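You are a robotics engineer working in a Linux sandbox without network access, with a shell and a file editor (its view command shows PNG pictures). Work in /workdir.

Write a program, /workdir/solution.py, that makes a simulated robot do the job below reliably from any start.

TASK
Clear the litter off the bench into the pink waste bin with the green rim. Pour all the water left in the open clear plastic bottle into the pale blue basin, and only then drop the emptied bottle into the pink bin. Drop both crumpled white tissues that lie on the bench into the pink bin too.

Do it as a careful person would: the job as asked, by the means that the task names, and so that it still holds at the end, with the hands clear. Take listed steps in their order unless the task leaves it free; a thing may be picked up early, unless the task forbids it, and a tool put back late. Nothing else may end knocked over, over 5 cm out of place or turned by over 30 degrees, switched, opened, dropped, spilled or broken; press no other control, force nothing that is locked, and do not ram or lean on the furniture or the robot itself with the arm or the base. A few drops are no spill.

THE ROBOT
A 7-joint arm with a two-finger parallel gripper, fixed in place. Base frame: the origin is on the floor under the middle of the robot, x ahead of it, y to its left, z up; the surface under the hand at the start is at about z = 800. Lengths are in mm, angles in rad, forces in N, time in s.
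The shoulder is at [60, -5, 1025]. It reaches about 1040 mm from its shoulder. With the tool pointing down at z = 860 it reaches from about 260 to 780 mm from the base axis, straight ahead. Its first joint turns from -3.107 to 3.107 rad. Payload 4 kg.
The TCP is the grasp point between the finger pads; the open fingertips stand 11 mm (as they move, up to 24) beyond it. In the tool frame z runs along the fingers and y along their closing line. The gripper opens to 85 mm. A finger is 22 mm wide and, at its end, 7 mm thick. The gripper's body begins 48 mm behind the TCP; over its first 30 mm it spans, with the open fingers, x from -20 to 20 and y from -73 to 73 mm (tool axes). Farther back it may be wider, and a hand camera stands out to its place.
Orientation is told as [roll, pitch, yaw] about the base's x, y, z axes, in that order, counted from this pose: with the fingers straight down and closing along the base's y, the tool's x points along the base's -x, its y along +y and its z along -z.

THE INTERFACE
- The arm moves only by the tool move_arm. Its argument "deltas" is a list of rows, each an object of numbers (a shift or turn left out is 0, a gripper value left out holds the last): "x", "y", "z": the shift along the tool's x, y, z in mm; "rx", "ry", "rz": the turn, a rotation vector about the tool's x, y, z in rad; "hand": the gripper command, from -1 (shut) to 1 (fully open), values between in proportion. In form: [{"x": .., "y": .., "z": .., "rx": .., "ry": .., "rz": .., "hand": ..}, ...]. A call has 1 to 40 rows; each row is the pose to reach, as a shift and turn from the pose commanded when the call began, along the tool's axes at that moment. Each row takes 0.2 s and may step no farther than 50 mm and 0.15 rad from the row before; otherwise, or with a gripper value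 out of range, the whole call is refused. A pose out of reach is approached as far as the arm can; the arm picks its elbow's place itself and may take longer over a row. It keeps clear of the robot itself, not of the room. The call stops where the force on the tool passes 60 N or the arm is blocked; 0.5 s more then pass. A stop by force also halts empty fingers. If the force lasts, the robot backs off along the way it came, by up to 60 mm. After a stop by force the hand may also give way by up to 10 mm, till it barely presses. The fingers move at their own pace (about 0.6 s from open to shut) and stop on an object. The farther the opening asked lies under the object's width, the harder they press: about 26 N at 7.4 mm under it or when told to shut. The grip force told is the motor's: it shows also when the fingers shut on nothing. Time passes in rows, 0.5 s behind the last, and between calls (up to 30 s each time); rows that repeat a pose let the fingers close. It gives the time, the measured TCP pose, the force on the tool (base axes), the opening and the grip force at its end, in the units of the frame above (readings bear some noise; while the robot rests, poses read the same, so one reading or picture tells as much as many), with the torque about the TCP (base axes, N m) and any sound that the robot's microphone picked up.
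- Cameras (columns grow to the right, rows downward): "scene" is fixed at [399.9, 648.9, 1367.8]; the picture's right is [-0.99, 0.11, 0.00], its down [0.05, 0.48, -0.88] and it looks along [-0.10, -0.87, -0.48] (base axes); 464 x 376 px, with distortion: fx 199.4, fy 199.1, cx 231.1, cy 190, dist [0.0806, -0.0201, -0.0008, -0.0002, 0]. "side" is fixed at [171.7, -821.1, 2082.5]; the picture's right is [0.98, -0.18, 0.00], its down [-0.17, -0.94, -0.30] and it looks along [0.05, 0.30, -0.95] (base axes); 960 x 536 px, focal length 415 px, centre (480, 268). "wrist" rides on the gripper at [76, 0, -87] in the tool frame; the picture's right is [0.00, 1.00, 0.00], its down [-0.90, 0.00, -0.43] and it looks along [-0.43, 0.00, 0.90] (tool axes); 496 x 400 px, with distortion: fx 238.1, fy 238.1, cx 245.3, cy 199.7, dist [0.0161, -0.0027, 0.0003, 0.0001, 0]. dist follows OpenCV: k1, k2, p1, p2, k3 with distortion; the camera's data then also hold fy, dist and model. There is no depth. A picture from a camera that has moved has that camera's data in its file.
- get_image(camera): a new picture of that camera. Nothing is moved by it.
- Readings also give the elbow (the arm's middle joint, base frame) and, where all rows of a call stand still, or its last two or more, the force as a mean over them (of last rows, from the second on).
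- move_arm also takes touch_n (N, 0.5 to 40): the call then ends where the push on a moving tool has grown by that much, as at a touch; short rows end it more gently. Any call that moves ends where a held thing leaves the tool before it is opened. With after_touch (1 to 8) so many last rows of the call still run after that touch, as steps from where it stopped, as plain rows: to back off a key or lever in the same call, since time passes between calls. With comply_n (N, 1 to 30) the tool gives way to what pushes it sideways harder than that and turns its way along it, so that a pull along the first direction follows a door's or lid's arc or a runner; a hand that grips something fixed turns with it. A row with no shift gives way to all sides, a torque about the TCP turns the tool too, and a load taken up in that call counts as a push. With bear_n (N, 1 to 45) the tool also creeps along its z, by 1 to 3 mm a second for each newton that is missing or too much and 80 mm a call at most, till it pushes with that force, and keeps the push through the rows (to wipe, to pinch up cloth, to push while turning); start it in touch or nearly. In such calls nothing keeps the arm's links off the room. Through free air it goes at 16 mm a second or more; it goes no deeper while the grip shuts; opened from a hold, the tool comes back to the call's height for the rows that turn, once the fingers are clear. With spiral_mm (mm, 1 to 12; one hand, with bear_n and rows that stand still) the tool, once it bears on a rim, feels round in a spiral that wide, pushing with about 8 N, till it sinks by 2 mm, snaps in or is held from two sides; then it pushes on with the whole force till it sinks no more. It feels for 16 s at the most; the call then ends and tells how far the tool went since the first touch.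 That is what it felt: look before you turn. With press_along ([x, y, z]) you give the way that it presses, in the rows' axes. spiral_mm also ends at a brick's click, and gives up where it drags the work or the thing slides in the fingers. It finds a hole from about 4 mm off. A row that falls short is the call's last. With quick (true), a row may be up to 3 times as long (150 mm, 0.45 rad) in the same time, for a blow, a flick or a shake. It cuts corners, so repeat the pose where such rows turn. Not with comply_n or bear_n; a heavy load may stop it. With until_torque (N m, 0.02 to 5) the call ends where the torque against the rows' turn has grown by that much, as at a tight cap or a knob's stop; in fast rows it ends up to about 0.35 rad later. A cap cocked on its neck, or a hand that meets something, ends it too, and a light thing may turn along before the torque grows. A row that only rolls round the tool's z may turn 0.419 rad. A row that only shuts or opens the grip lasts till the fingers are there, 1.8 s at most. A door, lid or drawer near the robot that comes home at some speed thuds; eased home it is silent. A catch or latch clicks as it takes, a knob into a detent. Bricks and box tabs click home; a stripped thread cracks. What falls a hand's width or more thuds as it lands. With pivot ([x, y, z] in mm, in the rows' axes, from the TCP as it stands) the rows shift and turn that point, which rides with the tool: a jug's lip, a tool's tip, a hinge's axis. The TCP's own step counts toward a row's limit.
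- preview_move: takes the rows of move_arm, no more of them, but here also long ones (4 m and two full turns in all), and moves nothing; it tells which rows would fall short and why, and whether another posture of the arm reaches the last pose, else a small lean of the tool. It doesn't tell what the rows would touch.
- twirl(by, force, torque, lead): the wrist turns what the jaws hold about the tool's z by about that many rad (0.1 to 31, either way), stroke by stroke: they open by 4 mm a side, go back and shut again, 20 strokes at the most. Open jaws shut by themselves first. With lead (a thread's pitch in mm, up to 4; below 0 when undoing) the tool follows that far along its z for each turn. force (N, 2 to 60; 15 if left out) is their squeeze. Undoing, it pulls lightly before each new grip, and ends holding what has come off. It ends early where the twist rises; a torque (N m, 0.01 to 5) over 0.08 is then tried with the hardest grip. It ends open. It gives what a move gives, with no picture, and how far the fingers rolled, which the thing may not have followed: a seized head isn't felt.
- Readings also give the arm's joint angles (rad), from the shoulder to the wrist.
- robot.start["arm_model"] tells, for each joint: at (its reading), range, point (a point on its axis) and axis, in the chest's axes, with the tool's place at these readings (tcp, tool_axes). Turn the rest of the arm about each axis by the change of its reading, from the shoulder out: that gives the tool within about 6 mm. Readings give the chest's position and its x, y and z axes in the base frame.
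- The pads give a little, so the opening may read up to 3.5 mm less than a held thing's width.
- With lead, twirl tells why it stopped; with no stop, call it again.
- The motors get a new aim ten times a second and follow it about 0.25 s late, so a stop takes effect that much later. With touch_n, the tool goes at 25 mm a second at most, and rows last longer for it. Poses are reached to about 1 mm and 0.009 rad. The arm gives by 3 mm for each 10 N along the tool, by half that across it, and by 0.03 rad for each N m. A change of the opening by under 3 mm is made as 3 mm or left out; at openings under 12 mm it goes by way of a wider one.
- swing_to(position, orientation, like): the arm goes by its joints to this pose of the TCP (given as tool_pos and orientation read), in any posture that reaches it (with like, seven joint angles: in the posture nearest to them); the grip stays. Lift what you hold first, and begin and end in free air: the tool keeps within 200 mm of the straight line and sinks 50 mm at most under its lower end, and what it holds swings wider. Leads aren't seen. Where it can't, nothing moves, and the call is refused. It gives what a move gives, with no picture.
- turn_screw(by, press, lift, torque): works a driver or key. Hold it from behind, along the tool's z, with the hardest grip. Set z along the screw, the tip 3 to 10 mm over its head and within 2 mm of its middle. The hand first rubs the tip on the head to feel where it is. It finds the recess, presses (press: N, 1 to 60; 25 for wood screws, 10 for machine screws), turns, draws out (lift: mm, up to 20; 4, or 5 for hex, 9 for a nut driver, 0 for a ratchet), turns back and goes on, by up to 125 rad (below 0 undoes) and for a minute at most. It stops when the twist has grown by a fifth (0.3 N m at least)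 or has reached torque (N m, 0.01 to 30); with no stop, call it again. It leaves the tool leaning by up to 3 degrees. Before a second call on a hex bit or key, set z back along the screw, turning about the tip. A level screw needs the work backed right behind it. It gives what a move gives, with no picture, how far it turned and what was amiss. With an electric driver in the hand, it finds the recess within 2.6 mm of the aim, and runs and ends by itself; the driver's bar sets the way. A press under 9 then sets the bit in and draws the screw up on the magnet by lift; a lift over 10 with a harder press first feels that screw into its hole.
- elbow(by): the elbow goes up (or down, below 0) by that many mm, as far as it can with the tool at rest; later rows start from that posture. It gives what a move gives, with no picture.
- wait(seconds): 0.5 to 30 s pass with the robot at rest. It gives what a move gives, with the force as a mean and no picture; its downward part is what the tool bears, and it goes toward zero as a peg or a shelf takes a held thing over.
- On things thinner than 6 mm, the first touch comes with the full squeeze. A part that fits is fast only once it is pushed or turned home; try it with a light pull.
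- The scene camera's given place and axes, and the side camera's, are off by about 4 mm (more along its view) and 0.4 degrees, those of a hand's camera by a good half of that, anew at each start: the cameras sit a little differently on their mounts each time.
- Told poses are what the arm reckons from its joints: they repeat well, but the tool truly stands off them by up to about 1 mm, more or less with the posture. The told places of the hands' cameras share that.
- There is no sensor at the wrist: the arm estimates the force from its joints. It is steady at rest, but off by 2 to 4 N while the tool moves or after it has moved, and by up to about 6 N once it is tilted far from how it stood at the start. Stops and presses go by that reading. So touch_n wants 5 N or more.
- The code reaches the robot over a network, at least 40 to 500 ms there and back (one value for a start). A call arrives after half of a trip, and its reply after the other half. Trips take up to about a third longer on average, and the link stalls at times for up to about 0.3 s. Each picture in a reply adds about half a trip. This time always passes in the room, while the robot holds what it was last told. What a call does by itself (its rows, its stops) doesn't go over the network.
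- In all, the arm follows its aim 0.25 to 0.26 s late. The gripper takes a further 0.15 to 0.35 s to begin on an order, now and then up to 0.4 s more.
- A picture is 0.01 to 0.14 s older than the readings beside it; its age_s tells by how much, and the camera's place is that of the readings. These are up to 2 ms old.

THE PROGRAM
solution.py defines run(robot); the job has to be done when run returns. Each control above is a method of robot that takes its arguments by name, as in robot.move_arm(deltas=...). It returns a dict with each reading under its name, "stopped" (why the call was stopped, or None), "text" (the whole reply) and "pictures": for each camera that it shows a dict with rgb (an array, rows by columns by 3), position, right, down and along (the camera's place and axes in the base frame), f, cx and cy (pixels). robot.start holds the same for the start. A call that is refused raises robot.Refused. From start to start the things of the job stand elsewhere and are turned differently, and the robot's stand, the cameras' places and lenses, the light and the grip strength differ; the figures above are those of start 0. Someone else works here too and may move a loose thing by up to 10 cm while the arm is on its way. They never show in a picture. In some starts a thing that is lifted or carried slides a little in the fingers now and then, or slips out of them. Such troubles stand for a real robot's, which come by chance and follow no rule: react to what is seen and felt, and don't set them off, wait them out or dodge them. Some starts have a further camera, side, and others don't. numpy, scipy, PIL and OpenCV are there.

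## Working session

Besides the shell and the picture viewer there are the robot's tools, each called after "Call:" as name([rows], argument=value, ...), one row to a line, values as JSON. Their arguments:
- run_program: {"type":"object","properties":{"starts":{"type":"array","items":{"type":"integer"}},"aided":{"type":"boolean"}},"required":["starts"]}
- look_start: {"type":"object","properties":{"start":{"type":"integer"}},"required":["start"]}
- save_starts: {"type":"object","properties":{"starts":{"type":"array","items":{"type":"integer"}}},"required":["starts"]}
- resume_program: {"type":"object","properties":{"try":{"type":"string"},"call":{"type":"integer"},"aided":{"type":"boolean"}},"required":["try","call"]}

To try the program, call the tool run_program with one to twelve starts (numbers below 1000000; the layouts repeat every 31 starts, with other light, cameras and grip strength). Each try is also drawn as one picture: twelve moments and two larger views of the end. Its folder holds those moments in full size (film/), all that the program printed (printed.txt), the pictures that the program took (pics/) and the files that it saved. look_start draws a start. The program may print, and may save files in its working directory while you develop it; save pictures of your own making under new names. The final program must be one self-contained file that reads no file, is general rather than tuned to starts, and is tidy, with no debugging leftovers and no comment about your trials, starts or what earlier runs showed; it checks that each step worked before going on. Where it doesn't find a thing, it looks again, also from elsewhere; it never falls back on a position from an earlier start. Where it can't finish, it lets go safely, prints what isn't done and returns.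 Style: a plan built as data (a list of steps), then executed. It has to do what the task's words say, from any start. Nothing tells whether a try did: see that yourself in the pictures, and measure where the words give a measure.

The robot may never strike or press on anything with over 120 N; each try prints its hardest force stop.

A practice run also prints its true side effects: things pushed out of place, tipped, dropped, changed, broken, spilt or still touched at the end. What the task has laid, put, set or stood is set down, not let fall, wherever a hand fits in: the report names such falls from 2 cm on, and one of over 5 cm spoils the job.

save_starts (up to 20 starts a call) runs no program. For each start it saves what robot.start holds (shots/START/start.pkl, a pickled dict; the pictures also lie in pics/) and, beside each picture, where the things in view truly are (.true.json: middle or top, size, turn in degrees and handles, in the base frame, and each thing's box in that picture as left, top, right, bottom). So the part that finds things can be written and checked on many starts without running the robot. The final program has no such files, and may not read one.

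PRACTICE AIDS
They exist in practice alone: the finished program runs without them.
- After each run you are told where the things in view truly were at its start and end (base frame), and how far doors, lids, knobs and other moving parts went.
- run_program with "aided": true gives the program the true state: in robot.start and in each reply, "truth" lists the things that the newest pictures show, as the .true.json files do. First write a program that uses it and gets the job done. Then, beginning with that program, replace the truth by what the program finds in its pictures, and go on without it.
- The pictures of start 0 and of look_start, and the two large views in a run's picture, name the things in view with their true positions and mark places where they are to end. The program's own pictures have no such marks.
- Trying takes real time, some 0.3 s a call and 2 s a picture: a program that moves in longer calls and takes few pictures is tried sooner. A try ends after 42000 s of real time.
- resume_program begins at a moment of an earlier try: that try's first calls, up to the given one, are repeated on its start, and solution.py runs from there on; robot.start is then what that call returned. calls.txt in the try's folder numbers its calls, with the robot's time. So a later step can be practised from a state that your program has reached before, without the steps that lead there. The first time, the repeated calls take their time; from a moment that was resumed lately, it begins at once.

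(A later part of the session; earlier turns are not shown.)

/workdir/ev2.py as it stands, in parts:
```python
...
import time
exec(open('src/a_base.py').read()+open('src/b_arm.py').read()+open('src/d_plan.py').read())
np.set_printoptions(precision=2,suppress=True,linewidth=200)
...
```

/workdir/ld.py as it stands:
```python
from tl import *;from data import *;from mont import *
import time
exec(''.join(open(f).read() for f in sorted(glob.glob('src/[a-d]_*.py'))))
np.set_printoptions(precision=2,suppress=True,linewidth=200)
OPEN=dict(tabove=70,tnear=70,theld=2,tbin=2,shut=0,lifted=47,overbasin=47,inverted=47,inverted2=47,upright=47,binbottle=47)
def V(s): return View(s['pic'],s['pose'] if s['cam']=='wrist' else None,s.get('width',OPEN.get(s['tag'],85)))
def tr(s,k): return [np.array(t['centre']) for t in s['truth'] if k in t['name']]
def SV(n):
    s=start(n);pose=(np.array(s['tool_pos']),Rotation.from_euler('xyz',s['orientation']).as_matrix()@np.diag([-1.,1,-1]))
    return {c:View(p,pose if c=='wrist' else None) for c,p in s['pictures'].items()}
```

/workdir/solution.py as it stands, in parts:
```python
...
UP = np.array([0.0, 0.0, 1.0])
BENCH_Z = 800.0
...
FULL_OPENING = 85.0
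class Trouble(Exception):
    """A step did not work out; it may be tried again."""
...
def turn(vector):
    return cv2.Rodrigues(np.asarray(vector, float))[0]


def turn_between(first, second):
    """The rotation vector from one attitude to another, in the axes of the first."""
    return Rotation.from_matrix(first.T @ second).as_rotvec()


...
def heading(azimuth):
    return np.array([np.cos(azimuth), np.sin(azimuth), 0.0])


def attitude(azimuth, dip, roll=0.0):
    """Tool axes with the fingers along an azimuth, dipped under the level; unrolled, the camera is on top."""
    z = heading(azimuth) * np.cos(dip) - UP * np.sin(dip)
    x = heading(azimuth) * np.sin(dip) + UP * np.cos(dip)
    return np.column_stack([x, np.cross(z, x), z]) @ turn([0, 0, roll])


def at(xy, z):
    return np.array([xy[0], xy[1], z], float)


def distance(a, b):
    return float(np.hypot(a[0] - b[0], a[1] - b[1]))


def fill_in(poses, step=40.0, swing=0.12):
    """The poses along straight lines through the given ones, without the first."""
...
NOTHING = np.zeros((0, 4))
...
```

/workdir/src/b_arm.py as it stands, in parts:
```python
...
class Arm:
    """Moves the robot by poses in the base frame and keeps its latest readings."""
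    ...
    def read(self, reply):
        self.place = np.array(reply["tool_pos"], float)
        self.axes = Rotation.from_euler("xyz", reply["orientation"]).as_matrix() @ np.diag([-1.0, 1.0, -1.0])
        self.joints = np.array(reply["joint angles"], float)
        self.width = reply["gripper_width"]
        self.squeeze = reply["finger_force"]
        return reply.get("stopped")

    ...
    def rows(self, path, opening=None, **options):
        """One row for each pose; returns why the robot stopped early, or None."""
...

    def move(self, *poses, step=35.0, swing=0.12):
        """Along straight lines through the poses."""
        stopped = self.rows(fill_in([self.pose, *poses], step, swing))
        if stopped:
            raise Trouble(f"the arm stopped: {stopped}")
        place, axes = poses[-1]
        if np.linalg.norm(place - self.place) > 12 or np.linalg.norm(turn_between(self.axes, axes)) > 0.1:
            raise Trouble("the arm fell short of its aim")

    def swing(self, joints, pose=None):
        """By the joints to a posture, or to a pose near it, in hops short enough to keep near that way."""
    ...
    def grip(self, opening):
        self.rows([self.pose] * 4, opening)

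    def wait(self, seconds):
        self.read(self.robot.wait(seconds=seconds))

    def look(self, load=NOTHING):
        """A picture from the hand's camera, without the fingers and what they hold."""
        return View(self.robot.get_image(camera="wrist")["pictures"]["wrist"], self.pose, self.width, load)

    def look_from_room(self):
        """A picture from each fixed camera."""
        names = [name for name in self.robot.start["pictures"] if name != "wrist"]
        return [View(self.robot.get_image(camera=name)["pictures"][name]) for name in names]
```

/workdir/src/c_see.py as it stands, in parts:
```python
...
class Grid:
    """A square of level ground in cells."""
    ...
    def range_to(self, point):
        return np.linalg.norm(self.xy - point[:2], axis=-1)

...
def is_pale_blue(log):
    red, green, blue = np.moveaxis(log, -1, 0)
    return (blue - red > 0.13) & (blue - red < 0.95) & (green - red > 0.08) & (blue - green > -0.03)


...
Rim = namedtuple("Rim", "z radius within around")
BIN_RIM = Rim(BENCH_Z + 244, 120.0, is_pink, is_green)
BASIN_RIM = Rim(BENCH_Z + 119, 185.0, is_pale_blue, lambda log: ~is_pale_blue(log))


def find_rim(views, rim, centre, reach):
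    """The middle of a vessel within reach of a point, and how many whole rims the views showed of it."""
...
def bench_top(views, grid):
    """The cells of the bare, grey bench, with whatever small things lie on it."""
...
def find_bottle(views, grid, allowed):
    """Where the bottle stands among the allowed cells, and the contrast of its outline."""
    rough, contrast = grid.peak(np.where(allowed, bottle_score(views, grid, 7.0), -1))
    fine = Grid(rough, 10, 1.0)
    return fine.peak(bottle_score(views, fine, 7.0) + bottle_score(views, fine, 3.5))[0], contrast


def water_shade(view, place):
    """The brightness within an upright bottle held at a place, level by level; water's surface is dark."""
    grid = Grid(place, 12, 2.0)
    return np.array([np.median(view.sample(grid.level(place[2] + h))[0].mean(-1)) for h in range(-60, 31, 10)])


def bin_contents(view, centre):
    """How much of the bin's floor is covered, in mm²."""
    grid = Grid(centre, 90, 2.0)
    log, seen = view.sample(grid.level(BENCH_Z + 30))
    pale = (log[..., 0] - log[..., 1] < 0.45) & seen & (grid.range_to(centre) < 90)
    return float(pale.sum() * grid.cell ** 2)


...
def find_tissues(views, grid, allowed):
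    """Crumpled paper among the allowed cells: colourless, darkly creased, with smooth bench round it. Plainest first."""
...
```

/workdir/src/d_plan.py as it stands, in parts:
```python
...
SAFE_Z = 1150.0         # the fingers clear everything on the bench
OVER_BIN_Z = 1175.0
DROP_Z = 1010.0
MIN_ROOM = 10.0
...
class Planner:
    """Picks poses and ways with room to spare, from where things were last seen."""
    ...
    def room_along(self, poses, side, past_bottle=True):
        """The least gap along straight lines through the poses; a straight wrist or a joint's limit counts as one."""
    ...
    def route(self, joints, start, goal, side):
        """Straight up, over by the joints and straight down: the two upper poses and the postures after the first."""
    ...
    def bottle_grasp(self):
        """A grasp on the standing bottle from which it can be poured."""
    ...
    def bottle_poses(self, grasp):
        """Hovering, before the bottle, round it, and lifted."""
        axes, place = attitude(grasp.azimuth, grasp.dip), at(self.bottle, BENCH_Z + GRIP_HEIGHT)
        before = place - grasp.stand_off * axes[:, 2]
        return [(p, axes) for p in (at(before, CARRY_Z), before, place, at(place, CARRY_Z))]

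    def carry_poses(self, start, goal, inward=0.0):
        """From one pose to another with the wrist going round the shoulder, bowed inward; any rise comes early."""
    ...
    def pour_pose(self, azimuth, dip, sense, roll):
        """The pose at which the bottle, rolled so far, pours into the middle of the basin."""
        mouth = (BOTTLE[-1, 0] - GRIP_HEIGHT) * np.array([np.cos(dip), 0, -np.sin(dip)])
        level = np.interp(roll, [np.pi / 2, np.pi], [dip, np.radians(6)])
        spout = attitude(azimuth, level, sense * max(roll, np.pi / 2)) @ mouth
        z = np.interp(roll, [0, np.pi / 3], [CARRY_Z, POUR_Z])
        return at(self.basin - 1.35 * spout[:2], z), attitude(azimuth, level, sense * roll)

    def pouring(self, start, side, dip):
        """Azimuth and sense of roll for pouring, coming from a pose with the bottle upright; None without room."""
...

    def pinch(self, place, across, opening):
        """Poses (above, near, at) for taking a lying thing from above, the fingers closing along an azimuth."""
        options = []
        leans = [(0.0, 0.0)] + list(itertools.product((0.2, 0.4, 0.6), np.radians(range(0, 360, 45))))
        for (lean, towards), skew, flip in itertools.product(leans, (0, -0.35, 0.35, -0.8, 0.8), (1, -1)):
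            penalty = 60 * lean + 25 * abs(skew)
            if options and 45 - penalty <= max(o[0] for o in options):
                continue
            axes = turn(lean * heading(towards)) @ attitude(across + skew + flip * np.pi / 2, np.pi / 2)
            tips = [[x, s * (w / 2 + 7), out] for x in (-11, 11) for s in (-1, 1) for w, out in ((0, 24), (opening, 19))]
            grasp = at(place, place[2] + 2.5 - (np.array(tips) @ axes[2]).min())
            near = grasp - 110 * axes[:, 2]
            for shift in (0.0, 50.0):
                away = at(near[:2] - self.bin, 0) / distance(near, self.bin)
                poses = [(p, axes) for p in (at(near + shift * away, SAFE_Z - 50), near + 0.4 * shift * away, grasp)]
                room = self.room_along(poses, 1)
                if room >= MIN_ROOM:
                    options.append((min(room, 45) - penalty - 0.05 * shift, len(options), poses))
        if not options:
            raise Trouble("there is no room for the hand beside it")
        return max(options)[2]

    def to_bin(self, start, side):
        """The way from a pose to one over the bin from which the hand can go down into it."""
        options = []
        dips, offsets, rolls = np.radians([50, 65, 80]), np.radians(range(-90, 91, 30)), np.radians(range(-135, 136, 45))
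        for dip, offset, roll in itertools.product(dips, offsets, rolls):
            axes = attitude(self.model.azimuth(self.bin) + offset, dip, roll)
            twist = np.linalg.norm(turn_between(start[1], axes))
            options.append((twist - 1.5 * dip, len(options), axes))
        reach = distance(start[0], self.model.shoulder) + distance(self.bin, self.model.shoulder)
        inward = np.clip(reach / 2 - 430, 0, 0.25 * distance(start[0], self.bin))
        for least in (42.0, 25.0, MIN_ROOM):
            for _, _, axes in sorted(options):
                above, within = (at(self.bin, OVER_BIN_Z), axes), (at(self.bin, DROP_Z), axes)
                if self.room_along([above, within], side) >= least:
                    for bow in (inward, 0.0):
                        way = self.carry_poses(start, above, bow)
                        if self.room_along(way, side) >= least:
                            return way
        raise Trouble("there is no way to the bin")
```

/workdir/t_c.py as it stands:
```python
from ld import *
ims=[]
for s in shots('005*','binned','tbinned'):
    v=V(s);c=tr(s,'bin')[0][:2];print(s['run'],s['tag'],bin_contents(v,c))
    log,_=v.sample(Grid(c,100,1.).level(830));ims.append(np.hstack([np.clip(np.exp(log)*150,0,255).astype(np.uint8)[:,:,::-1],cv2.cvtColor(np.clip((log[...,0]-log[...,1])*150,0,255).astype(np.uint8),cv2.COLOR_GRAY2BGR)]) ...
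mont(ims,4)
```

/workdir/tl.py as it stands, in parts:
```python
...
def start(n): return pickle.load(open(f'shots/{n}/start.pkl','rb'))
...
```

View /workdir/v/a.png

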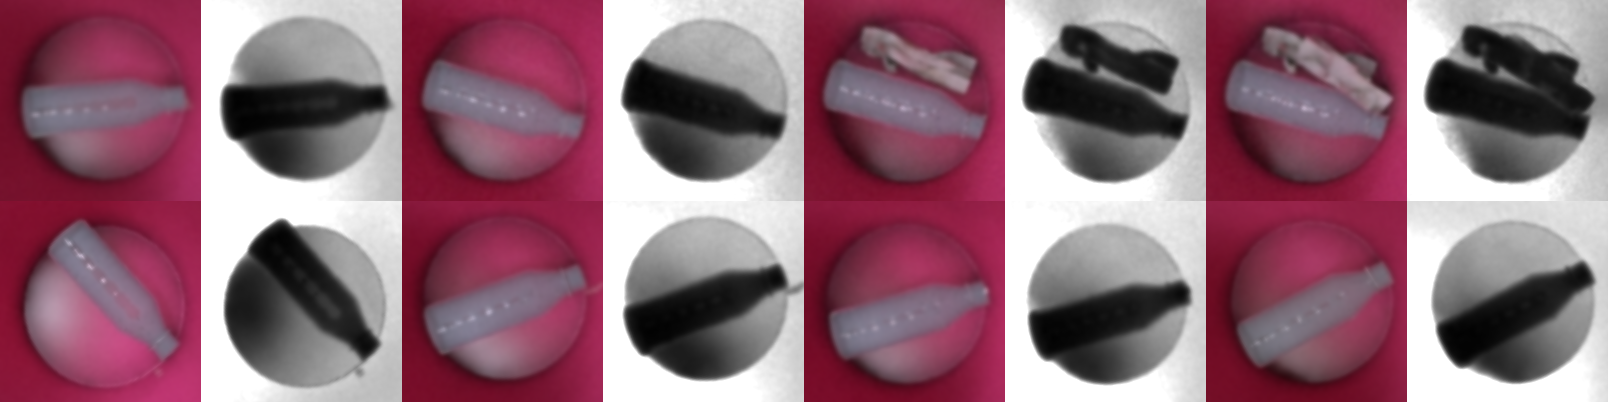

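```bash
cd /workdir && sed -i 's/log\[..., 1\] < 0.45) \& seen/log[..., 1] < 0.3) \& seen/' src/c_see.py && python3 t_c.py | tr '\n' ';' && cat > src/e_job.py <<'EOF'


# ---------------------------------------------------------------- the job

BOTTLE_GRIP = 43.0      # the opening asked on the bottle: firm, but gentle on thin plastic
PINCH_OPENING = 70.0
POUR_ROLLS = np.radians([*range(6, 60, 6), *range(60, 124, 2), *range(124, 171, 5)])


class Job:
    """The steps of the job, and what is known so far."""

    def __init__(self, robot):
        self.arm = Arm(robot)
        self.model = self.arm.model
        self.planner = Planner(self.model)
        self.held = None
        self.grasp = None
        self.tissues = []
        self.dismissed = []
        self.covered = 0.0
        self.surveys = 0

    # ------------------------------------------------ getting about and looking

    def travel(self, pose, side=1):
        """Brings the empty hand to a pose."""
        arm = self.arm
        near = distance(arm.place, pose[0]) < 60 and np.linalg.norm(turn_between(arm.axes, pose[1])) < 0.5
        if not (near and side == arm.side and self.planner.room_along([arm.pose, pose], side) >= MIN_ROOM):
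            first, second, postures = self.planner.route(arm.joints, arm.pose, pose, side)
            if first[0][2] > arm.place[2] + 3:
                arm.move(first)
            for joints in postures[:-1]:
                arm.swing(joints)
            arm.swing(postures[-1], second)
        if not arm.is_at(pose):
            arm.move(pose)

    def survey(self, height, azimuths=None):
        """Pictures of the bench from above, from the bin to past the basin; each survey looks from other places."""
        if azimuths is None:
            low, high = sorted(map(self.model.azimuth, (self.planner.bin, self.planner.basin)))
            azimuths = np.linspace(high + 0.05, low - 0.3, int((high - low + 0.35) / 0.6) + 2)
        shift, radius = ((0.0, 440), (0.08, 430), (-0.15, 470), (0.22, 400))[self.surveys % 4]
        self.surveys += 1
        views = []
        for azimuth in np.add(azimuths, shift):
            self.travel((self.model.around(azimuth, radius, height), attitude(azimuth, np.pi / 2, 2.85)))
            views.append(self.arm.look())
        return views

    def free_bench(self, views, grid):
        """The cells of the bench that are within reach and clear of the bin and the basin."""
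        reach = grid.range_to(self.model.shoulder)
        return (bench_top(views, grid) & (reach > 170) & (reach < 780)
                & (grid.range_to(self.planner.bin) > 95) & (grid.range_to(self.planner.basin) > 150))

    def sight(self, vessel, views, least):
        """Looks for the bin or the basin near where it was; returns how far off it now is, or None if not seen."""
        old = getattr(self.planner, vessel)
        centre, score = find_rim(views, RIMS[vessel], old, 150)
        if score < least:
            return None
        setattr(self.planner, vessel, centre)
        return distance(centre, old)

    def find_vessels(self):
        views = self.arm.look_from_room()
        for sweep in (None, np.linspace(0.9, -2.1, 6)):
            if sweep is not None:
                views = self.survey(1220, sweep)
            rough = {vessel: find_rim(views, rim, self.model.shoulder, 1000) for vessel, rim in RIMS.items()}
            if min(score for _, score in rough.values()) > 0.15:
                self.planner.bin, self.planner.basin = rough["bin"][0], rough["basin"][0]
                self.views = self.survey(1220)
                if all([self.sight(vessel, self.views, 0.15) is not None for vessel in RIMS]):
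                    return
        raise Trouble("the bin or the basin is not in sight")

    # ------------------------------------------------ the bottle

    def search_bottle(self):
        views, self.views = self.views or self.survey(1220), None
        for vessel in RIMS:
            self.sight(vessel, views, 0.25)
        grid = Grid(self.model.shoulder, 780, 6.0)
        allowed = self.free_bench(views, grid)
        for place in self.dismissed:
            allowed &= grid.range_to(place) > 40
        centre, contrast = find_bottle(views, grid, allowed)
        if contrast < 0.1:
            raise Trouble("the bottle is not in sight")
        self.planner.bottle = centre

    def sight_bottle(self):
        """Where the hand's camera now sees the bottle, near where it was."""
        view, grid = self.arm.look(), Grid(self.planner.bottle, 140, 4.0)
        allowed = ((grid.range_to(view.origin) > 45) & (grid.range_to(self.planner.bin) > 120)
                   & (grid.range_to(self.planner.basin) > 170))
        centre, contrast = find_bottle([view], grid, allowed)
        if contrast < 0.1:
            self.planner.bottle = None
            raise Trouble("the bottle is no longer where it was")
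        return centre

    def approach_bottle(self):
        """Brings the open fingers round the bottle, looking at each stop; False if it has to be planned anew."""
        arm, planner = self.arm, self.planner
        self.grasp = planner.bottle_grasp()
        hover, before = planner.bottle_poses(self.grasp)[:2]
        self.travel(hover, self.grasp.side)
        for pose in (hover, before):
            if not arm.is_at(pose):
                arm.move(pose)
            centre = self.sight_bottle()
            if distance(centre, planner.bottle) > 22:
                planner.bottle = centre
                return False
        planner.bottle = centre
        before, around = planner.bottle_poses(self.grasp)[1:3]
        arm.move(before, around, step=20)
        off = at(self.sight_bottle() - planner.bottle, 0)
        if abs(off @ around[1][:, 1]) > 12 or np.linalg.norm(off) > 35:
            planner.bottle = planner.bottle + off[:2]
            arm.move(before)
            return False
        return True

    def take_bottle(self):
        if self.held == "bottle":
            return
        if self.planner.bottle is None:
            self.search_bottle()
        if not any(self.approach_bottle() for _ in range(4)):
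            raise Trouble("the bottle is not found at the same place twice")
        lifted = self.planner.bottle_poses(self.grasp)[3]
        self.arm.grip(BOTTLE_GRIP)
        axis = self.arm.axes.T @ UP
        self.hold("bottle", [[*axis * h, r] for h, r in ((-55, 25), (0, 25), (25, 25), (70, 15))])
        self.planner.bottle = None
        self.carry(lifted, step=20)

    def over_basin(self):
        """Carries the upright bottle over the basin; returns the pouring pose as a function of the roll."""
        arm, planner = self.arm, self.planner
        for _ in range(3):
            way = planner.pouring(arm.pose, arm.side, self.grasp.dip)
            if way is None:
                raise Trouble("there is no room to pour")
            upright = planner.pour_pose(way[0], self.grasp.dip, way[1], 0.0)
            self.carry(*planner.carry_poses(arm.pose, upright)[1:], step=25)
            poses = [planner.pour_pose(way[0], self.grasp.dip, way[1], roll) for roll in POUR_ROLLS]
            view = arm.look(planner.load)
            moved = self.sight("basin", [view, *arm.look_from_room()], 0.1)
            if moved is not None and moved < 45:
                return upright, poses, view
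        raise Trouble("the basin is not seen under the bottle")

    def pour(self):
        """Pours, and again until the water's dark surface is gone or pouring changes nothing more."""
        arm = self.arm
        upright, poses, view = self.over_basin()
        shade = water_shade(view, arm.place)
        for _ in range(2):
            stopped = arm.rows(poses)
            if not stopped:
                arm.wait(3.0)
            self.check_hold()
            tipped = np.linalg.norm(turn_between(arm.axes, poses[-1][1])) < 0.15 and not stopped
            reached = int(np.argmin([np.linalg.norm(turn_between(arm.axes, axes)) for _, axes in poses]))
            self.carry(*poses[reached::-8], upright)
            if not tipped:
                raise Trouble("the bottle could not be tipped right over")
            before, shade = shade, water_shade(arm.look(), arm.place)
            if (shade - before).max() > 0.12:
                return

    # ------------------------------------------------ the tissues

    def search_tissues(self):
        views = self.survey(1130)
        for vessel in RIMS:
            self.sight(vessel, views, 0.25)
        grid = Grid(self.model.shoulder, 780, 2.0)
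        allowed = self.free_bench(views, grid)
        if self.planner.bottle is not None:
            allowed &= grid.range_to(self.planner.bottle) > 60
        self.tissues = [tissue for tissue in find_tissues(views, grid, allowed) if tissue.strength > 20
                        and all(distance(tissue.centre, place) > 40 for place in self.dismissed)]

    def sight_tissue(self, tissue):
        """The tissue as the hand's camera now sees it, near where it was; None if there is none."""
        views, grid = [self.arm.look()], Grid(tissue.centre, 240, 2.0)
        found = [other for other in find_tissues(views, grid, self.free_bench(views, grid))
                 if other.strength > 20 and distance(other.centre, tissue.centre) < 140]
        return max(found, key=lambda other: other.strength / (40 + distance(other.centre, tissue.centre)), default=None)

    def approach_tissue(self, tissue):
        """Brings the open fingers just over a tissue; returns the poses for the pinch, or None if it is none."""
        stage = 0
        for _ in range(8):
            poses = self.planner.pinch(at(tissue.centre, BENCH_Z), tissue.across, PINCH_OPENING, self.arm.axes)
            self.travel(poses[min(stage, 1)])
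            if stage == 2:
                return poses
            expected, tissue = tissue, self.sight_tissue(tissue)
            if tissue is None:
                return None
            stage = stage + 1 if distance(tissue.centre, expected.centre) < 25 else 0
        return None

    def take_tissue(self):
        if self.held == "tissue":
            return
        if not self.tissues:
            self.search_tissues()
        while self.tissues:
            tissue = self.tissues.pop(0)
            poses = self.approach_tissue(tissue)
            if poses:
                above, near, down = poses
                self.arm.move(down, step=20, opening=PINCH_OPENING)
                self.arm.grip(0.0)
                self.hold("tissue", [[x, 0, 15, 25] for x in (-45, 45)])
                self.carry(near, above)
                return
        raise Trouble("no tissue is in sight")

    def check_bench(self):
        """Looks the bench over once more, and bins any tissue that is still there."""
        self.search_tissues()
        if any(self.approach_tissue(tissue) for tissue in self.tissues):
            self.take_tissue()
            self.drop_in_bin()
            raise Trouble("a tissue was still on the bench")

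    # ------------------------------------------------ holding and letting go

    def hold(self, thing, balls):
        self.held, self.planner.load = thing, np.array(balls, float)
        self.check_hold()

    def check_hold(self):
        if self.arm.width < {"bottle": BOTTLE_GRIP + 1.5, "tissue": 0.7}[self.held]:
            thing = self.held
            self.release()
            raise Trouble(f"the {thing} is not in the fingers")

    def carry(self, *poses, step=30.0):
        try:
            self.arm.move(*poses, step=step)
        except Trouble:
            self.arm.wait(1.0)
            self.check_hold()
            raise
        self.check_hold()

    def release(self):
        self.arm.grip(FULL_OPENING)
        self.held, self.planner.load = None, NOTHING

    def drop_in_bin(self):
        arm, planner = self.arm, self.planner
        for _ in range(3):
            way = planner.to_bin(arm.pose, arm.side)
            self.carry(*way[1:])
            moved = self.sight("bin", [arm.look(planner.load)], 0.15)
            if moved is None:
                self.sight("bin", arm.look_from_room(), 0.15)
            elif moved < 25:
                break
        else:
            raise Trouble("the bin is not seen under the hand")
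        above, within = [(at(planner.bin, z), way[-1][1]) for z in (OVER_BIN_Z, DROP_Z)]
        self.carry(above, within)
        self.release()
        arm.move(above)
        self.covered = bin_contents(arm.look(), planner.bin)

    def recover(self):
        """After trouble: an empty hand goes straight up."""
        if self.held is None and self.arm.place[2] < SAFE_Z - 50:
            self.arm.move((at(self.arm.place, SAFE_Z - 50), self.arm.axes))

    def withdraw(self):
        azimuth = self.model.azimuth(self.arm.place)
        self.travel((self.model.around(azimuth, 400, 1220), attitude(azimuth, np.pi / 2, 2.85)))


# ---------------------------------------------------------------- the plan

Task = namedtuple("Task", "aim needs steps")
FIND, POUR = "find the bin and the basin", "pour the bottle's water into the basin"
PLAN = [
    Task(FIND, None, [Job.find_vessels]),
    Task(POUR, FIND, [Job.take_bottle, Job.pour]),
    Task("drop the emptied bottle into the bin", POUR, [Job.take_bottle, Job.drop_in_bin]),
    Task("drop the first tissue into the bin", FIND, [Job.take_tissue, Job.drop_in_bin]),
    Task("drop the second tissue into the bin", FIND, [Job.take_tissue, Job.drop_in_bin]),
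    Task("see that no tissue is left on the bench", FIND, [Job.check_bench]),
    Task("draw the hand clear", None, [Job.withdraw]),
]
ATTEMPTS = 5


def carry_out(job, task, refused):
    """Does a task's steps, starting over after trouble; returns the last trouble, or None when it is done."""
    trouble = None
    for _ in range(ATTEMPTS):
        try:
            if trouble:
                job.recover()
            for step in task.steps:
                step(job)
            return None
        except (Trouble, refused) as error:
            trouble = error
            print(f"{task.aim}: {error}")
    return trouble


def run(robot):
    job = Job(robot)
    undone = {}
    for task in PLAN:
        trouble = f"could not {task.needs}" if task.needs in undone else carry_out(job, task, robot.Refused)
        if trouble:
            undone[task.aim] = trouble
    for aim, trouble in undone.items():
        print(f"Not done: {aim} ({trouble})")
    if not undone:
        print("Done: the water is in the basin; the bottle and both tissues are in the bin.")
EOF
python3 - <<'EOF'
p='src/b_arm.py';s=open(p).read()
s=s.replace('''    def move(self, *poses, step=35.0, swing=0.12):
        """Along straight lines through the poses."""
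        stopped = self.rows(fill_in([self.pose, *poses], step, swing))
        if stopped:
            raise Trouble(f"the arm stopped: {stopped}")
        place, axes = poses[-1]
        if np.linalg.norm(place - self.place) > 12 or np.linalg.norm(turn_between(self.axes, axes)) > 0.1:
            raise Trouble("the arm fell short of its aim")
''','''    def is_at(self, pose, gap=3.0, angle=0.03):
        return np.linalg.norm(pose[0] - self.place) < gap and np.linalg.norm(turn_between(self.axes, pose[1])) < angle

    def move(self, *poses, step=35.0, opening=None):
        """Along straight lines through the poses."""
        stopped = self.rows(fill_in([self.pose, *poses], step, 0.12), opening)
        if stopped:
            raise Trouble(f"the arm stopped: {stopped}")
        if not self.is_at(poses[-1], 12.0, 0.1):
            raise Trouble("the arm fell short of its aim")
''')
open(p,'w').write(s)
p='src/c_see.py';s=open(p).read()
s=s.replace('''BIN_RIM = Rim(BENCH_Z + 244, 120.0, is_pink, is_green)
BASIN_RIM = Rim(BENCH_Z + 119, 185.0, is_pale_blue, lambda log: ~is_pale_blue(log))
''','''RIMS = {"bin": Rim(BENCH_Z + 244, 120.0, is_pink, is_green),
        "basin": Rim(BENCH_Z + 119, 185.0, is_pale_blue, lambda log: ~is_pale_blue(log))}
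''')
open(p,'w').write(s)
p='src/d_plan.py';s=open(p).read()
old=s[s.index('    def pinch'):s.index('    def to_bin')]
new='''    def pinch(self, place, across, opening, now):
        """Poses (above, near, at) for taking a lying thing from above, the fingers closing along an azimuth."""
        options = []
        leans = [(0.0, 0.0)] + list(itertools.product((0.2, 0.4, 0.6), np.radians(range(0, 360, 45))))
        for (lean, towards), skew, flip in itertools.product(leans, (0, -0.35, 0.35, -0.8, 0.8), (1, -1)):
            axes = turn(lean * heading(towards)) @ attitude(across + skew + flip * np.pi / 2, np.pi / 2)
            penalty = 60 * lean + 25 * abs(skew) + 2 * np.linalg.norm(turn_between(now, axes))
            if options and 45 - penalty <= max(options)[0]:
                continue
            tips = [[x, s * (w / 2 + 7), out] for x in (-11, 11) for s in (-1, 1) for w, out in ((0, 24), (opening, 19))]
            grasp = at(place, place[2] + 2.5 - (np.array(tips) @ axes[2]).min())
            near = grasp - 110 * axes[:, 2]
            for shift in (0.0, 50.0):
                away = at(near[:2] - self.bin, 0) / distance(near, self.bin)
                poses = [(p, axes) for p in (at(near + shift * away, SAFE_Z - 50), near + 0.4 * shift * away, grasp)]
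                room = self.room_along(poses, 1)
                if room >= MIN_ROOM:
                    options.append((min(room, 45) - penalty - 0.05 * shift, len(options), poses))
        if not options:
            raise Trouble("there is no room for the hand beside it")
        return max(options)[2]

'''
s=s.replace(old,new)
open(p,'w').write(s)
s=open('src/e_job.py').read().replace("        self.surveys = 0\n","        self.surveys = 0\n        self.views = None\n");open('src/e_job.py','w').write(s)
EOF
cat > spy.py <<'EOF'


# ---- development only
import json,builtins,sys,time,traceback
LOG=open('out.txt','w')
def log(*a): builtins.print(*a,file=LOG,flush=True)
def print(*a):
    log('##',*a);builtins.print(*a)
np.set_printoptions(precision=2,suppress=True,linewidth=250)
SKIP=('time','tool_pos','orientation','force','ft_torque','gripper_width','finger_force','joint angles','elbow','chest position','chest axes','mean force',"joints allow a turn about the tool's z of")
def stack():
    f=sys._getframe(2);o=[]
    while f and f.f_code.co_name!='carry_out':
        if f.f_code.co_name[0]!='<' and f.f_code.co_name not in('rows','look','w','g'): o.append(f.f_code.co_name)
        f=f.f_back
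    return '/'.join(o[::-1])
class Spy:
    def __init__(s,r):
        s.r=r;s.start=r.start;s.Refused=r.Refused;s.truth=r.start.get('truth',[]);s.n=0;s.log=open('log.jsonl','w');s.last=r.start;s.known={};s.note()
    def note(s):
        for t in s.truth:
            k=t['name']
            if 'tissue' in k:
                old=s.known.setdefault('tissues',[])
                if len(old)<2 and all(distance(o,t['centre'])>5 for o in old): old.append(t['centre'])
                elif all(distance(o,t['centre'])>8 for o in old) and t['centre'][2]<830 and distance(t['centre'],s.known['pink waste bin'])>100:
                    print('MOVED tissue',old,t['centre']);old.append(t['centre'])
                continue
            if k in s.known and distance(s.known[k],t['centre'])>8 and ('bottle' not in k or (t['centre'][2]<885 and distance(t['centre'],s.known['pink waste bin'])>100)): print('MOVED',k,s.known[k],t['centre'],t.get('tilt'))
            s.known[k]=t['centre']
    def __getattr__(s,k):
        f=getattr(s.r,k)
        def g(**kw):
            tag=stack()
            try: o=f(**kw)
            except s.Refused as e:
                print('REFUSED',tag,k,str(e)[:100]);raise
            s.n+=1
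            if k=='get_image':
                s.truth=o.get('truth',[]);s.note()
                s.log.write(json.dumps(dict(n=s.n,tag=tag,truth=s.truth,width=s.last['gripper_width'],tool=list(map(float,s.last['tool_pos'])),ori=list(map(float,s.last['orientation'])),pos=list(map(float,o['pictures'][kw['camera']]['position']))))+'\n');s.log.flush()
                b=[t for t in s.truth if 'bottle' in t['name'] and t['centre'][2]>885]
                if b and 40<s.last['gripper_width']<52 and kw['camera']=='wrist':
                    R=Rotation.from_euler('xyz',s.last['orientation']).as_matrix()@np.diag([-1.,1,-1]);log('   inhand',(R.T@np.subtract(b[0]['centre'],s.last['tool_pos'])).round(),b[0]['tilt'])
            else:
                s.last=o
                extra=[l for l in o['text'].split('\n') if l.split(':')[0] not in SKIP and not l.startswith('truth')]
                log(s.n,tag,o['time'],np.round(o['tool_pos']),np.array(o['joint angles']),o['gripper_width'],o['finger_force'],o['stopped'] or '',extra or '')
                if o['stopped']: print('STOPPED',tag,o['stopped'])
            return o
        return g
def err(c,key):
    T=[t['centre'] for t in SPY.truth if key in t['name']] or [v for k,v in SPY.known.items() if key in k and k!='tissues'] or SPY.known.get('tissues',[]) or [[0,0]]
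    return f'err {min(distance(c,t) for t in T):.0f}'
def watch(name,show):
    f=globals()[name]
    def w(*a,**k):
        o=f(*a,**k);log('   ',name,stack(),show(a,o));return o
    globals()[name]=w
watch('find_rim',lambda a,o:(lambda k:f"{k} {o[0]} {o[1]:.2f} {err(o[0],k)}")('bin' if a[1].radius<150 else 'basin'))
watch('find_bottle',lambda a,o:f"{o[0]} {o[1]:.2f} {err(o[0],'bottle')}")
watch('find_tissues',lambda a,o:' '.join(f"[{t.strength:.0f} {t.centre.round()} {t.length:.0f}x{t.width:.0f} {err(t.centre,'tissue')}]" for t in o[:5]))
watch('water_shade',lambda a,o:o)
watch('bin_contents',lambda a,o:o)
_run=run
def run(robot):
    global SPY
    SPY=Spy(robot);t0=time.process_time();_run(SPY);log('cpu',time.process_time()-t0)
EOF
cat > build.sh <<'EOF'
#!/bin/bash
cd /workdir
if [ "$1" = dev ]; then cat src/[a-e]_*.py spy.py $2 > solution.py; else cat src/[a-e]_*.py > solution.py; fi
python3 -m pyflakes solution.py 2>/dev/null | head; python3 -c "import ast;ast.parse(open('solution.py').read())"; wc -l solution.py
EOF
chmod +x build.sh; ./build.sh dev
```

```text
005_start10 binned 7028.0;005_start13 binned 6524.0;005_start13 tbinned 8804.0;005_start13 tbinned 10100.0;005_start28 binned 7544.0;005_start38 binned 7324.0;005_start5 binned 6432.0;005_start58 binned 6288.0;1016 solution.py
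```

Call:
run_program(starts=[201,202,203,204], aided=true)

```text
start 201: the program ran to its end; ended at 184 s after 93 calls; force stops 0; side effects: none; picture: runs/008_start201/film.png
truly, at the start (base frame, mm): empty water bottle middle [134.0, -318.0, 879.0], turned -101.0 degrees; pale blue basin middle [213.0, -722.0, 866.0], turned 156.0 degrees; pink waste bin middle [482.0, -373.0, 929.0], turned 31.0 degrees; crumpled tissue middle [260.0, -249.0, 812.0], its own corners [[253.0, -272.0, 805.0], [201.0, -281.0, 823.0], [299.0, -202.0, 819.0], [307.0, -211.0, 800.0]], 26% lying open; crumpled tissue middle [-51.0, -552.0, 812.0], its own corners [[2.0, -536.0, 808.0], [-23.0, -512.0, 816.0], [-107.0, -553.0, 816.0], [-71.0, -608.0, 800.0]], 35% lying open
truly, at the end (base frame, mm): empty water bottle middle [479.0, -384.0, 829.0], turned -115.0 degrees; pale blue basin middle [213.0, -722.0, 866.0], turned 156.0 degrees; pink waste bin middle [483.0, -373.0, 929.0], turned 31.0 degrees; crumpled tissue middle [459.0, -371.0, 863.0], its own corners [[444.0, -376.0, 859.0], [397.0, -368.0, 871.0], [514.0, -352.0, 861.0], [514.0, -376.0, 844.0]], 19% lying open; crumpled tissue middle [511.0, -351.0, 817.0], its own corners [[556.0, -378.0, 828.0], [553.0, -355.0, 812.0], [478.0, -323.0, 804.0], [459.0, -348.0, 836.0]], 24% lying open
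truly, parts that move: blue bench drawer slides from 0 (shut) to 330 (open) mm: 0 at the start, 0 to 0 on the way, 0 at the end; spray bottle trigger turns from 0 (shut) to 20 (open) degrees: -0 at the start, -0 to -0 on the way, -0 at the end
Done: the water is in the basin; the bottle and both tissues are in the bin.

start 202: the program ran to its end; ended at 228 s after 97 calls; force stops 0; side effects: none; picture: runs/008_start202/film.png
truly, at the start (base frame, mm): empty water bottle middle [85.0, -346.0, 879.0], turned -175.0 degrees; pale blue basin middle [133.0, -793.0, 866.0], turned -54.0 degrees; pink waste bin middle [464.0, -423.0, 929.0], turned -105.0 degrees; crumpled tissue middle [225.0, -285.0, 812.0], its own corners [[217.0, -307.0, 805.0], [165.0, -316.0, 823.0], [264.0, -237.0, 819.0], [272.0, -246.0, 800.0]], 26% lying open; crumpled tissue middle [-86.0, -587.0, 812.0], its own corners [[-33.0, -571.0, 808.0], [-58.0, -548.0, 816.0], [-143.0, -589.0, 816.0], [-107.0, -643.0, 800.0]], 35% lying open
truly, at the end (base frame, mm): empty water bottle middle [470.0, -413.0, 829.0], turned -103.0 degrees; pale blue basin middle [133.0, -793.0, 866.0], turned -54.0 degrees; pink waste bin middle [464.0, -423.0, 929.0], turned -105.0 degrees; crumpled tissue middle [440.0, -460.0, 815.0], its own corners [[424.0, -442.0, 820.0], [384.0, -457.0, 835.0], [492.0, -488.0, 819.0], [498.0, -452.0, 811.0]], 24% lying open; crumpled tissue middle [466.0, -456.0, 824.0], its own corners [[513.0, -474.0, 806.0], [506.0, -479.0, 832.0], [429.0, -455.0, 852.0], [422.0, -422.0, 813.0]], 21% lying open
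truly, parts that move: blue bench drawer slides from 0 (shut) to 330 (open) mm: 0 at the start, 0 to 0 on the way, 0 at the end; green bench drawer slides from 0 (shut) to 330 (open) mm: 0 at the start, 0 to 0 on the way, 0 at the end; spray bottle trigger turns from 0 (shut) to 20 (open) degrees: -0 at the start, -0 to -0 on the way, -0 at the end
Done: the water is in the basin; the bottle and both tissues are in the bin.

start 203: the program ran to its end; ended at 200 s after 93 calls; force stops 0; side effects: none; picture: runs/008_start203/film.png
truly, at the start (base frame, mm): empty water bottle middle [197.0, -489.0, 879.0], turned 43.0 degrees; pale blue basin middle [140.0, -776.0, 866.0], turned -135.0 degrees; pink waste bin middle [434.0, -396.0, 929.0], turned -135.0 degrees; crumpled tissue middle [260.0, -249.0, 812.0], its own corners [[253.0, -272.0, 805.0], [201.0, -281.0, 823.0], [299.0, -202.0, 819.0], [307.0, -211.0, 800.0]], 26% lying open; crumpled tissue middle [-51.0, -552.0, 812.0], its own corners [[2.0, -536.0, 808.0], [-23.0, -512.0, 816.0], [-107.0, -553.0, 816.0], [-71.0, -608.0, 800.0]], 35% lying open
truly, at the end (base frame, mm): empty water bottle middle [430.0, -416.0, 829.0], turned 70.0 degrees; pale blue basin middle [140.0, -776.0, 866.0], turned -135.0 degrees; pink waste bin middle [435.0, -396.0, 929.0], turned -135.0 degrees; crumpled tissue middle [398.0, -354.0, 824.0], its own corners [[382.0, -354.0, 841.0], [348.0, -383.0, 836.0], [451.0, -351.0, 804.0], [458.0, -346.0, 822.0]], 19% lying open; crumpled tissue middle [460.0, -375.0, 815.0], its own corners [[509.0, -393.0, 829.0], [498.0, -367.0, 814.0], [419.0, -356.0, 804.0], [405.0, -379.0, 828.0]], 24% lying open
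truly, parts that move: blue bench drawer slides from 0 (shut) to 330 (open) mm: 0 at the start, 0 to 0 on the way, 0 at the end; green bench drawer slides from 0 (shut) to 330 (open) mm: 0 at the start, 0 to 0 on the way, 0 at the end; spray bottle trigger turns from 0 (shut) to 20 (open) degrees: -0 at the start, -0 to -0 on the way, -0 at the end
Done: the water is in the basin; the bottle and both tissues are in the bin.

start 204: the program ran to its end; ended at 233 s after 98 calls; force stops 0; side effects: none; picture: runs/008_start204/film.png
truly, at the start (base frame, mm): empty water bottle middle [94.0, -374.0, 879.0], turned -83.0 degrees; pale blue basin middle [172.0, -818.0, 866.0], turned -45.0 degrees; pink waste bin middle [482.0, -406.0, 929.0], turned -173.0 degrees; crumpled tissue middle [260.0, -249.0, 812.0], its own corners [[253.0, -272.0, 805.0], [201.0, -281.0, 823.0], [299.0, -202.0, 819.0], [307.0, -211.0, 800.0]], 26% lying open; crumpled tissue middle [-51.0, -552.0, 812.0], its own corners [[2.0, -536.0, 808.0], [-23.0, -512.0, 816.0], [-107.0, -553.0, 816.0], [-71.0, -608.0, 800.0]], 35% lying open
truly, at the end (base frame, mm): empty water bottle middle [476.0, -426.0, 828.0], turned -113.0 degrees; pale blue basin middle [172.0, -818.0, 866.0], turned -45.0 degrees; pink waste bin middle [483.0, -406.0, 929.0], turned -173.0 degrees; crumpled tissue middle [470.0, -377.0, 822.0], its own corners [[447.0, -381.0, 812.0], [418.0, -350.0, 813.0], [531.0, -385.0, 820.0], [515.0, -415.0, 825.0]], 23% lying open; crumpled tissue middle [508.0, -386.0, 812.0], its own corners [[555.0, -410.0, 819.0], [542.0, -383.0, 812.0], [471.0, -361.0, 804.0], [453.0, -386.0, 812.0]], 24% lying open
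truly, parts that move: blue bench drawer slides from 0 (shut) to 330 (open) mm: 0 at the start, 0 to 0 on the way, 0 at the end; green bench drawer slides from 0 (shut) to 330 (open) mm: 0 at the start, 0 to 0 on the way, 0 at the end; spray bottle trigger turns from 0 (shut) to 20 (open) degrees: -0 at the start, -0 to -0 on the way, -0 at the end
Done: the water is in the basin; the bottle and both tissues are in the bin.
```

```bash
cd /workdir && ls runs && wc -l solution.py && grep -E '^   |##|cpu' runs/008_start202/out.txt | cut -c1-210
```

```text
003_start0
004_start10
004_start13
004_start28
004_start5
005_start10
005_start13
005_start28
005_start38
005_start5
005_start58
008_start201
008_start202
008_start203
008_start204
1016 solution.py
    find_rim find_vessels bin [ 468.1 -419.9] 1.09 err 5
    find_rim find_vessels basin [ 139.1 -788.9] 1.09 err 7
    find_rim find_vessels/sight bin [ 462.1 -425.9] 0.90 err 3
    find_rim find_vessels/sight basin [ 132.1 -795.9] 0.87 err 3
    find_rim take_bottle/search_bottle/sight bin [ 464.1 -423.9] 0.91 err 1
    find_rim take_bottle/search_bottle/sight basin [ 133.1 -794.9] 0.85 err 2
    find_bottle take_bottle/search_bottle [  84.1 -345.9] 0.25 err 1
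    find_bottle take_bottle/approach_bottle/sight_bottle [  89.1 -345.9] 0.26 err 4
    find_bottle take_bottle/approach_bottle/sight_bottle [  86.1 -344.9] 0.32 err 2
    find_bottle take_bottle/approach_bottle/sight_bottle [  98.1 -352.9] 0.23 err 15
   inhand [ 2. -0. -2.] 0
    find_rim pour/over_basin/sight basin [ 138.1 -789.9] 1.03 err 6
    water_shade pour [-0.38 -0.4  -0.41 -0.41 -0.4  -0.39 -0.38 -0.36 -0.32 -0.08]
   inhand [ 2.  1. -1.] 0
    water_shade pour [-0.15 -0.15 -0.16 -0.16 -0.16 -0.16 -0.14 -0.11 -0.09 -0.07]
   inhand [ 2. -0. -1.] 45
    find_rim drop_in_bin/sight bin [ 470.1 -421.9] 0.34 err 6
    bin_contents drop_in_bin 6148.0
    find_rim take_tissue/search_tissues/sight bin [ 468.1 -423.9] 0.59 err 4
    find_rim take_tissue/search_tissues/sight basin [ 135.1 -788.9] 0.26 err 5
    find_tissues take_tissue/search_tissues [190 [ 224. -284.] 135x59 err 1] [181 [ -84. -584.] 107x60 err 3] [7 [ 225. -594.] 52x26 err 309] [7 [  -8. -319.] 70x42 err 236]
    find_tissues take_tissue/approach_tissue/sight_tissue [183 [ 226. -282.] 123x52 err 4]
    find_tissues take_tissue/approach_tissue/sight_tissue [220 [ 229. -283.] 121x52 err 5]
    find_rim drop_in_bin/sight bin [ 470.1 -421.9] 0.52 err 6
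    bin_contents drop_in_bin 9972.0
    find_tissues take_tissue/approach_tissue/sight_tissue [287 [ -90. -584.] 116x61 err 5]
    find_tissues take_tissue/approach_tissue/sight_tissue [300 [ -88. -587.] 117x61 err 2]
    find_rim drop_in_bin/sight bin [ 468.1 -419.9] 0.52 err 5
    bin_contents drop_in_bin 10792.0
    find_rim check_bench/search_tissues/sight bin [ 470.1 -417.9] 0.28 err 8
    find_rim check_bench/search_tissues/sight basin [ 132.1 -791.9] 0.68 err 1
    find_tissues check_bench/search_tissues [27 [ 732. -184.] 60x25 err 380]
    find_tissues check_bench/approach_tissue/sight_tissue 
## Done: the water is in the basin; the bottle and both tissues are in the bin.
cpu 6.682474042
```

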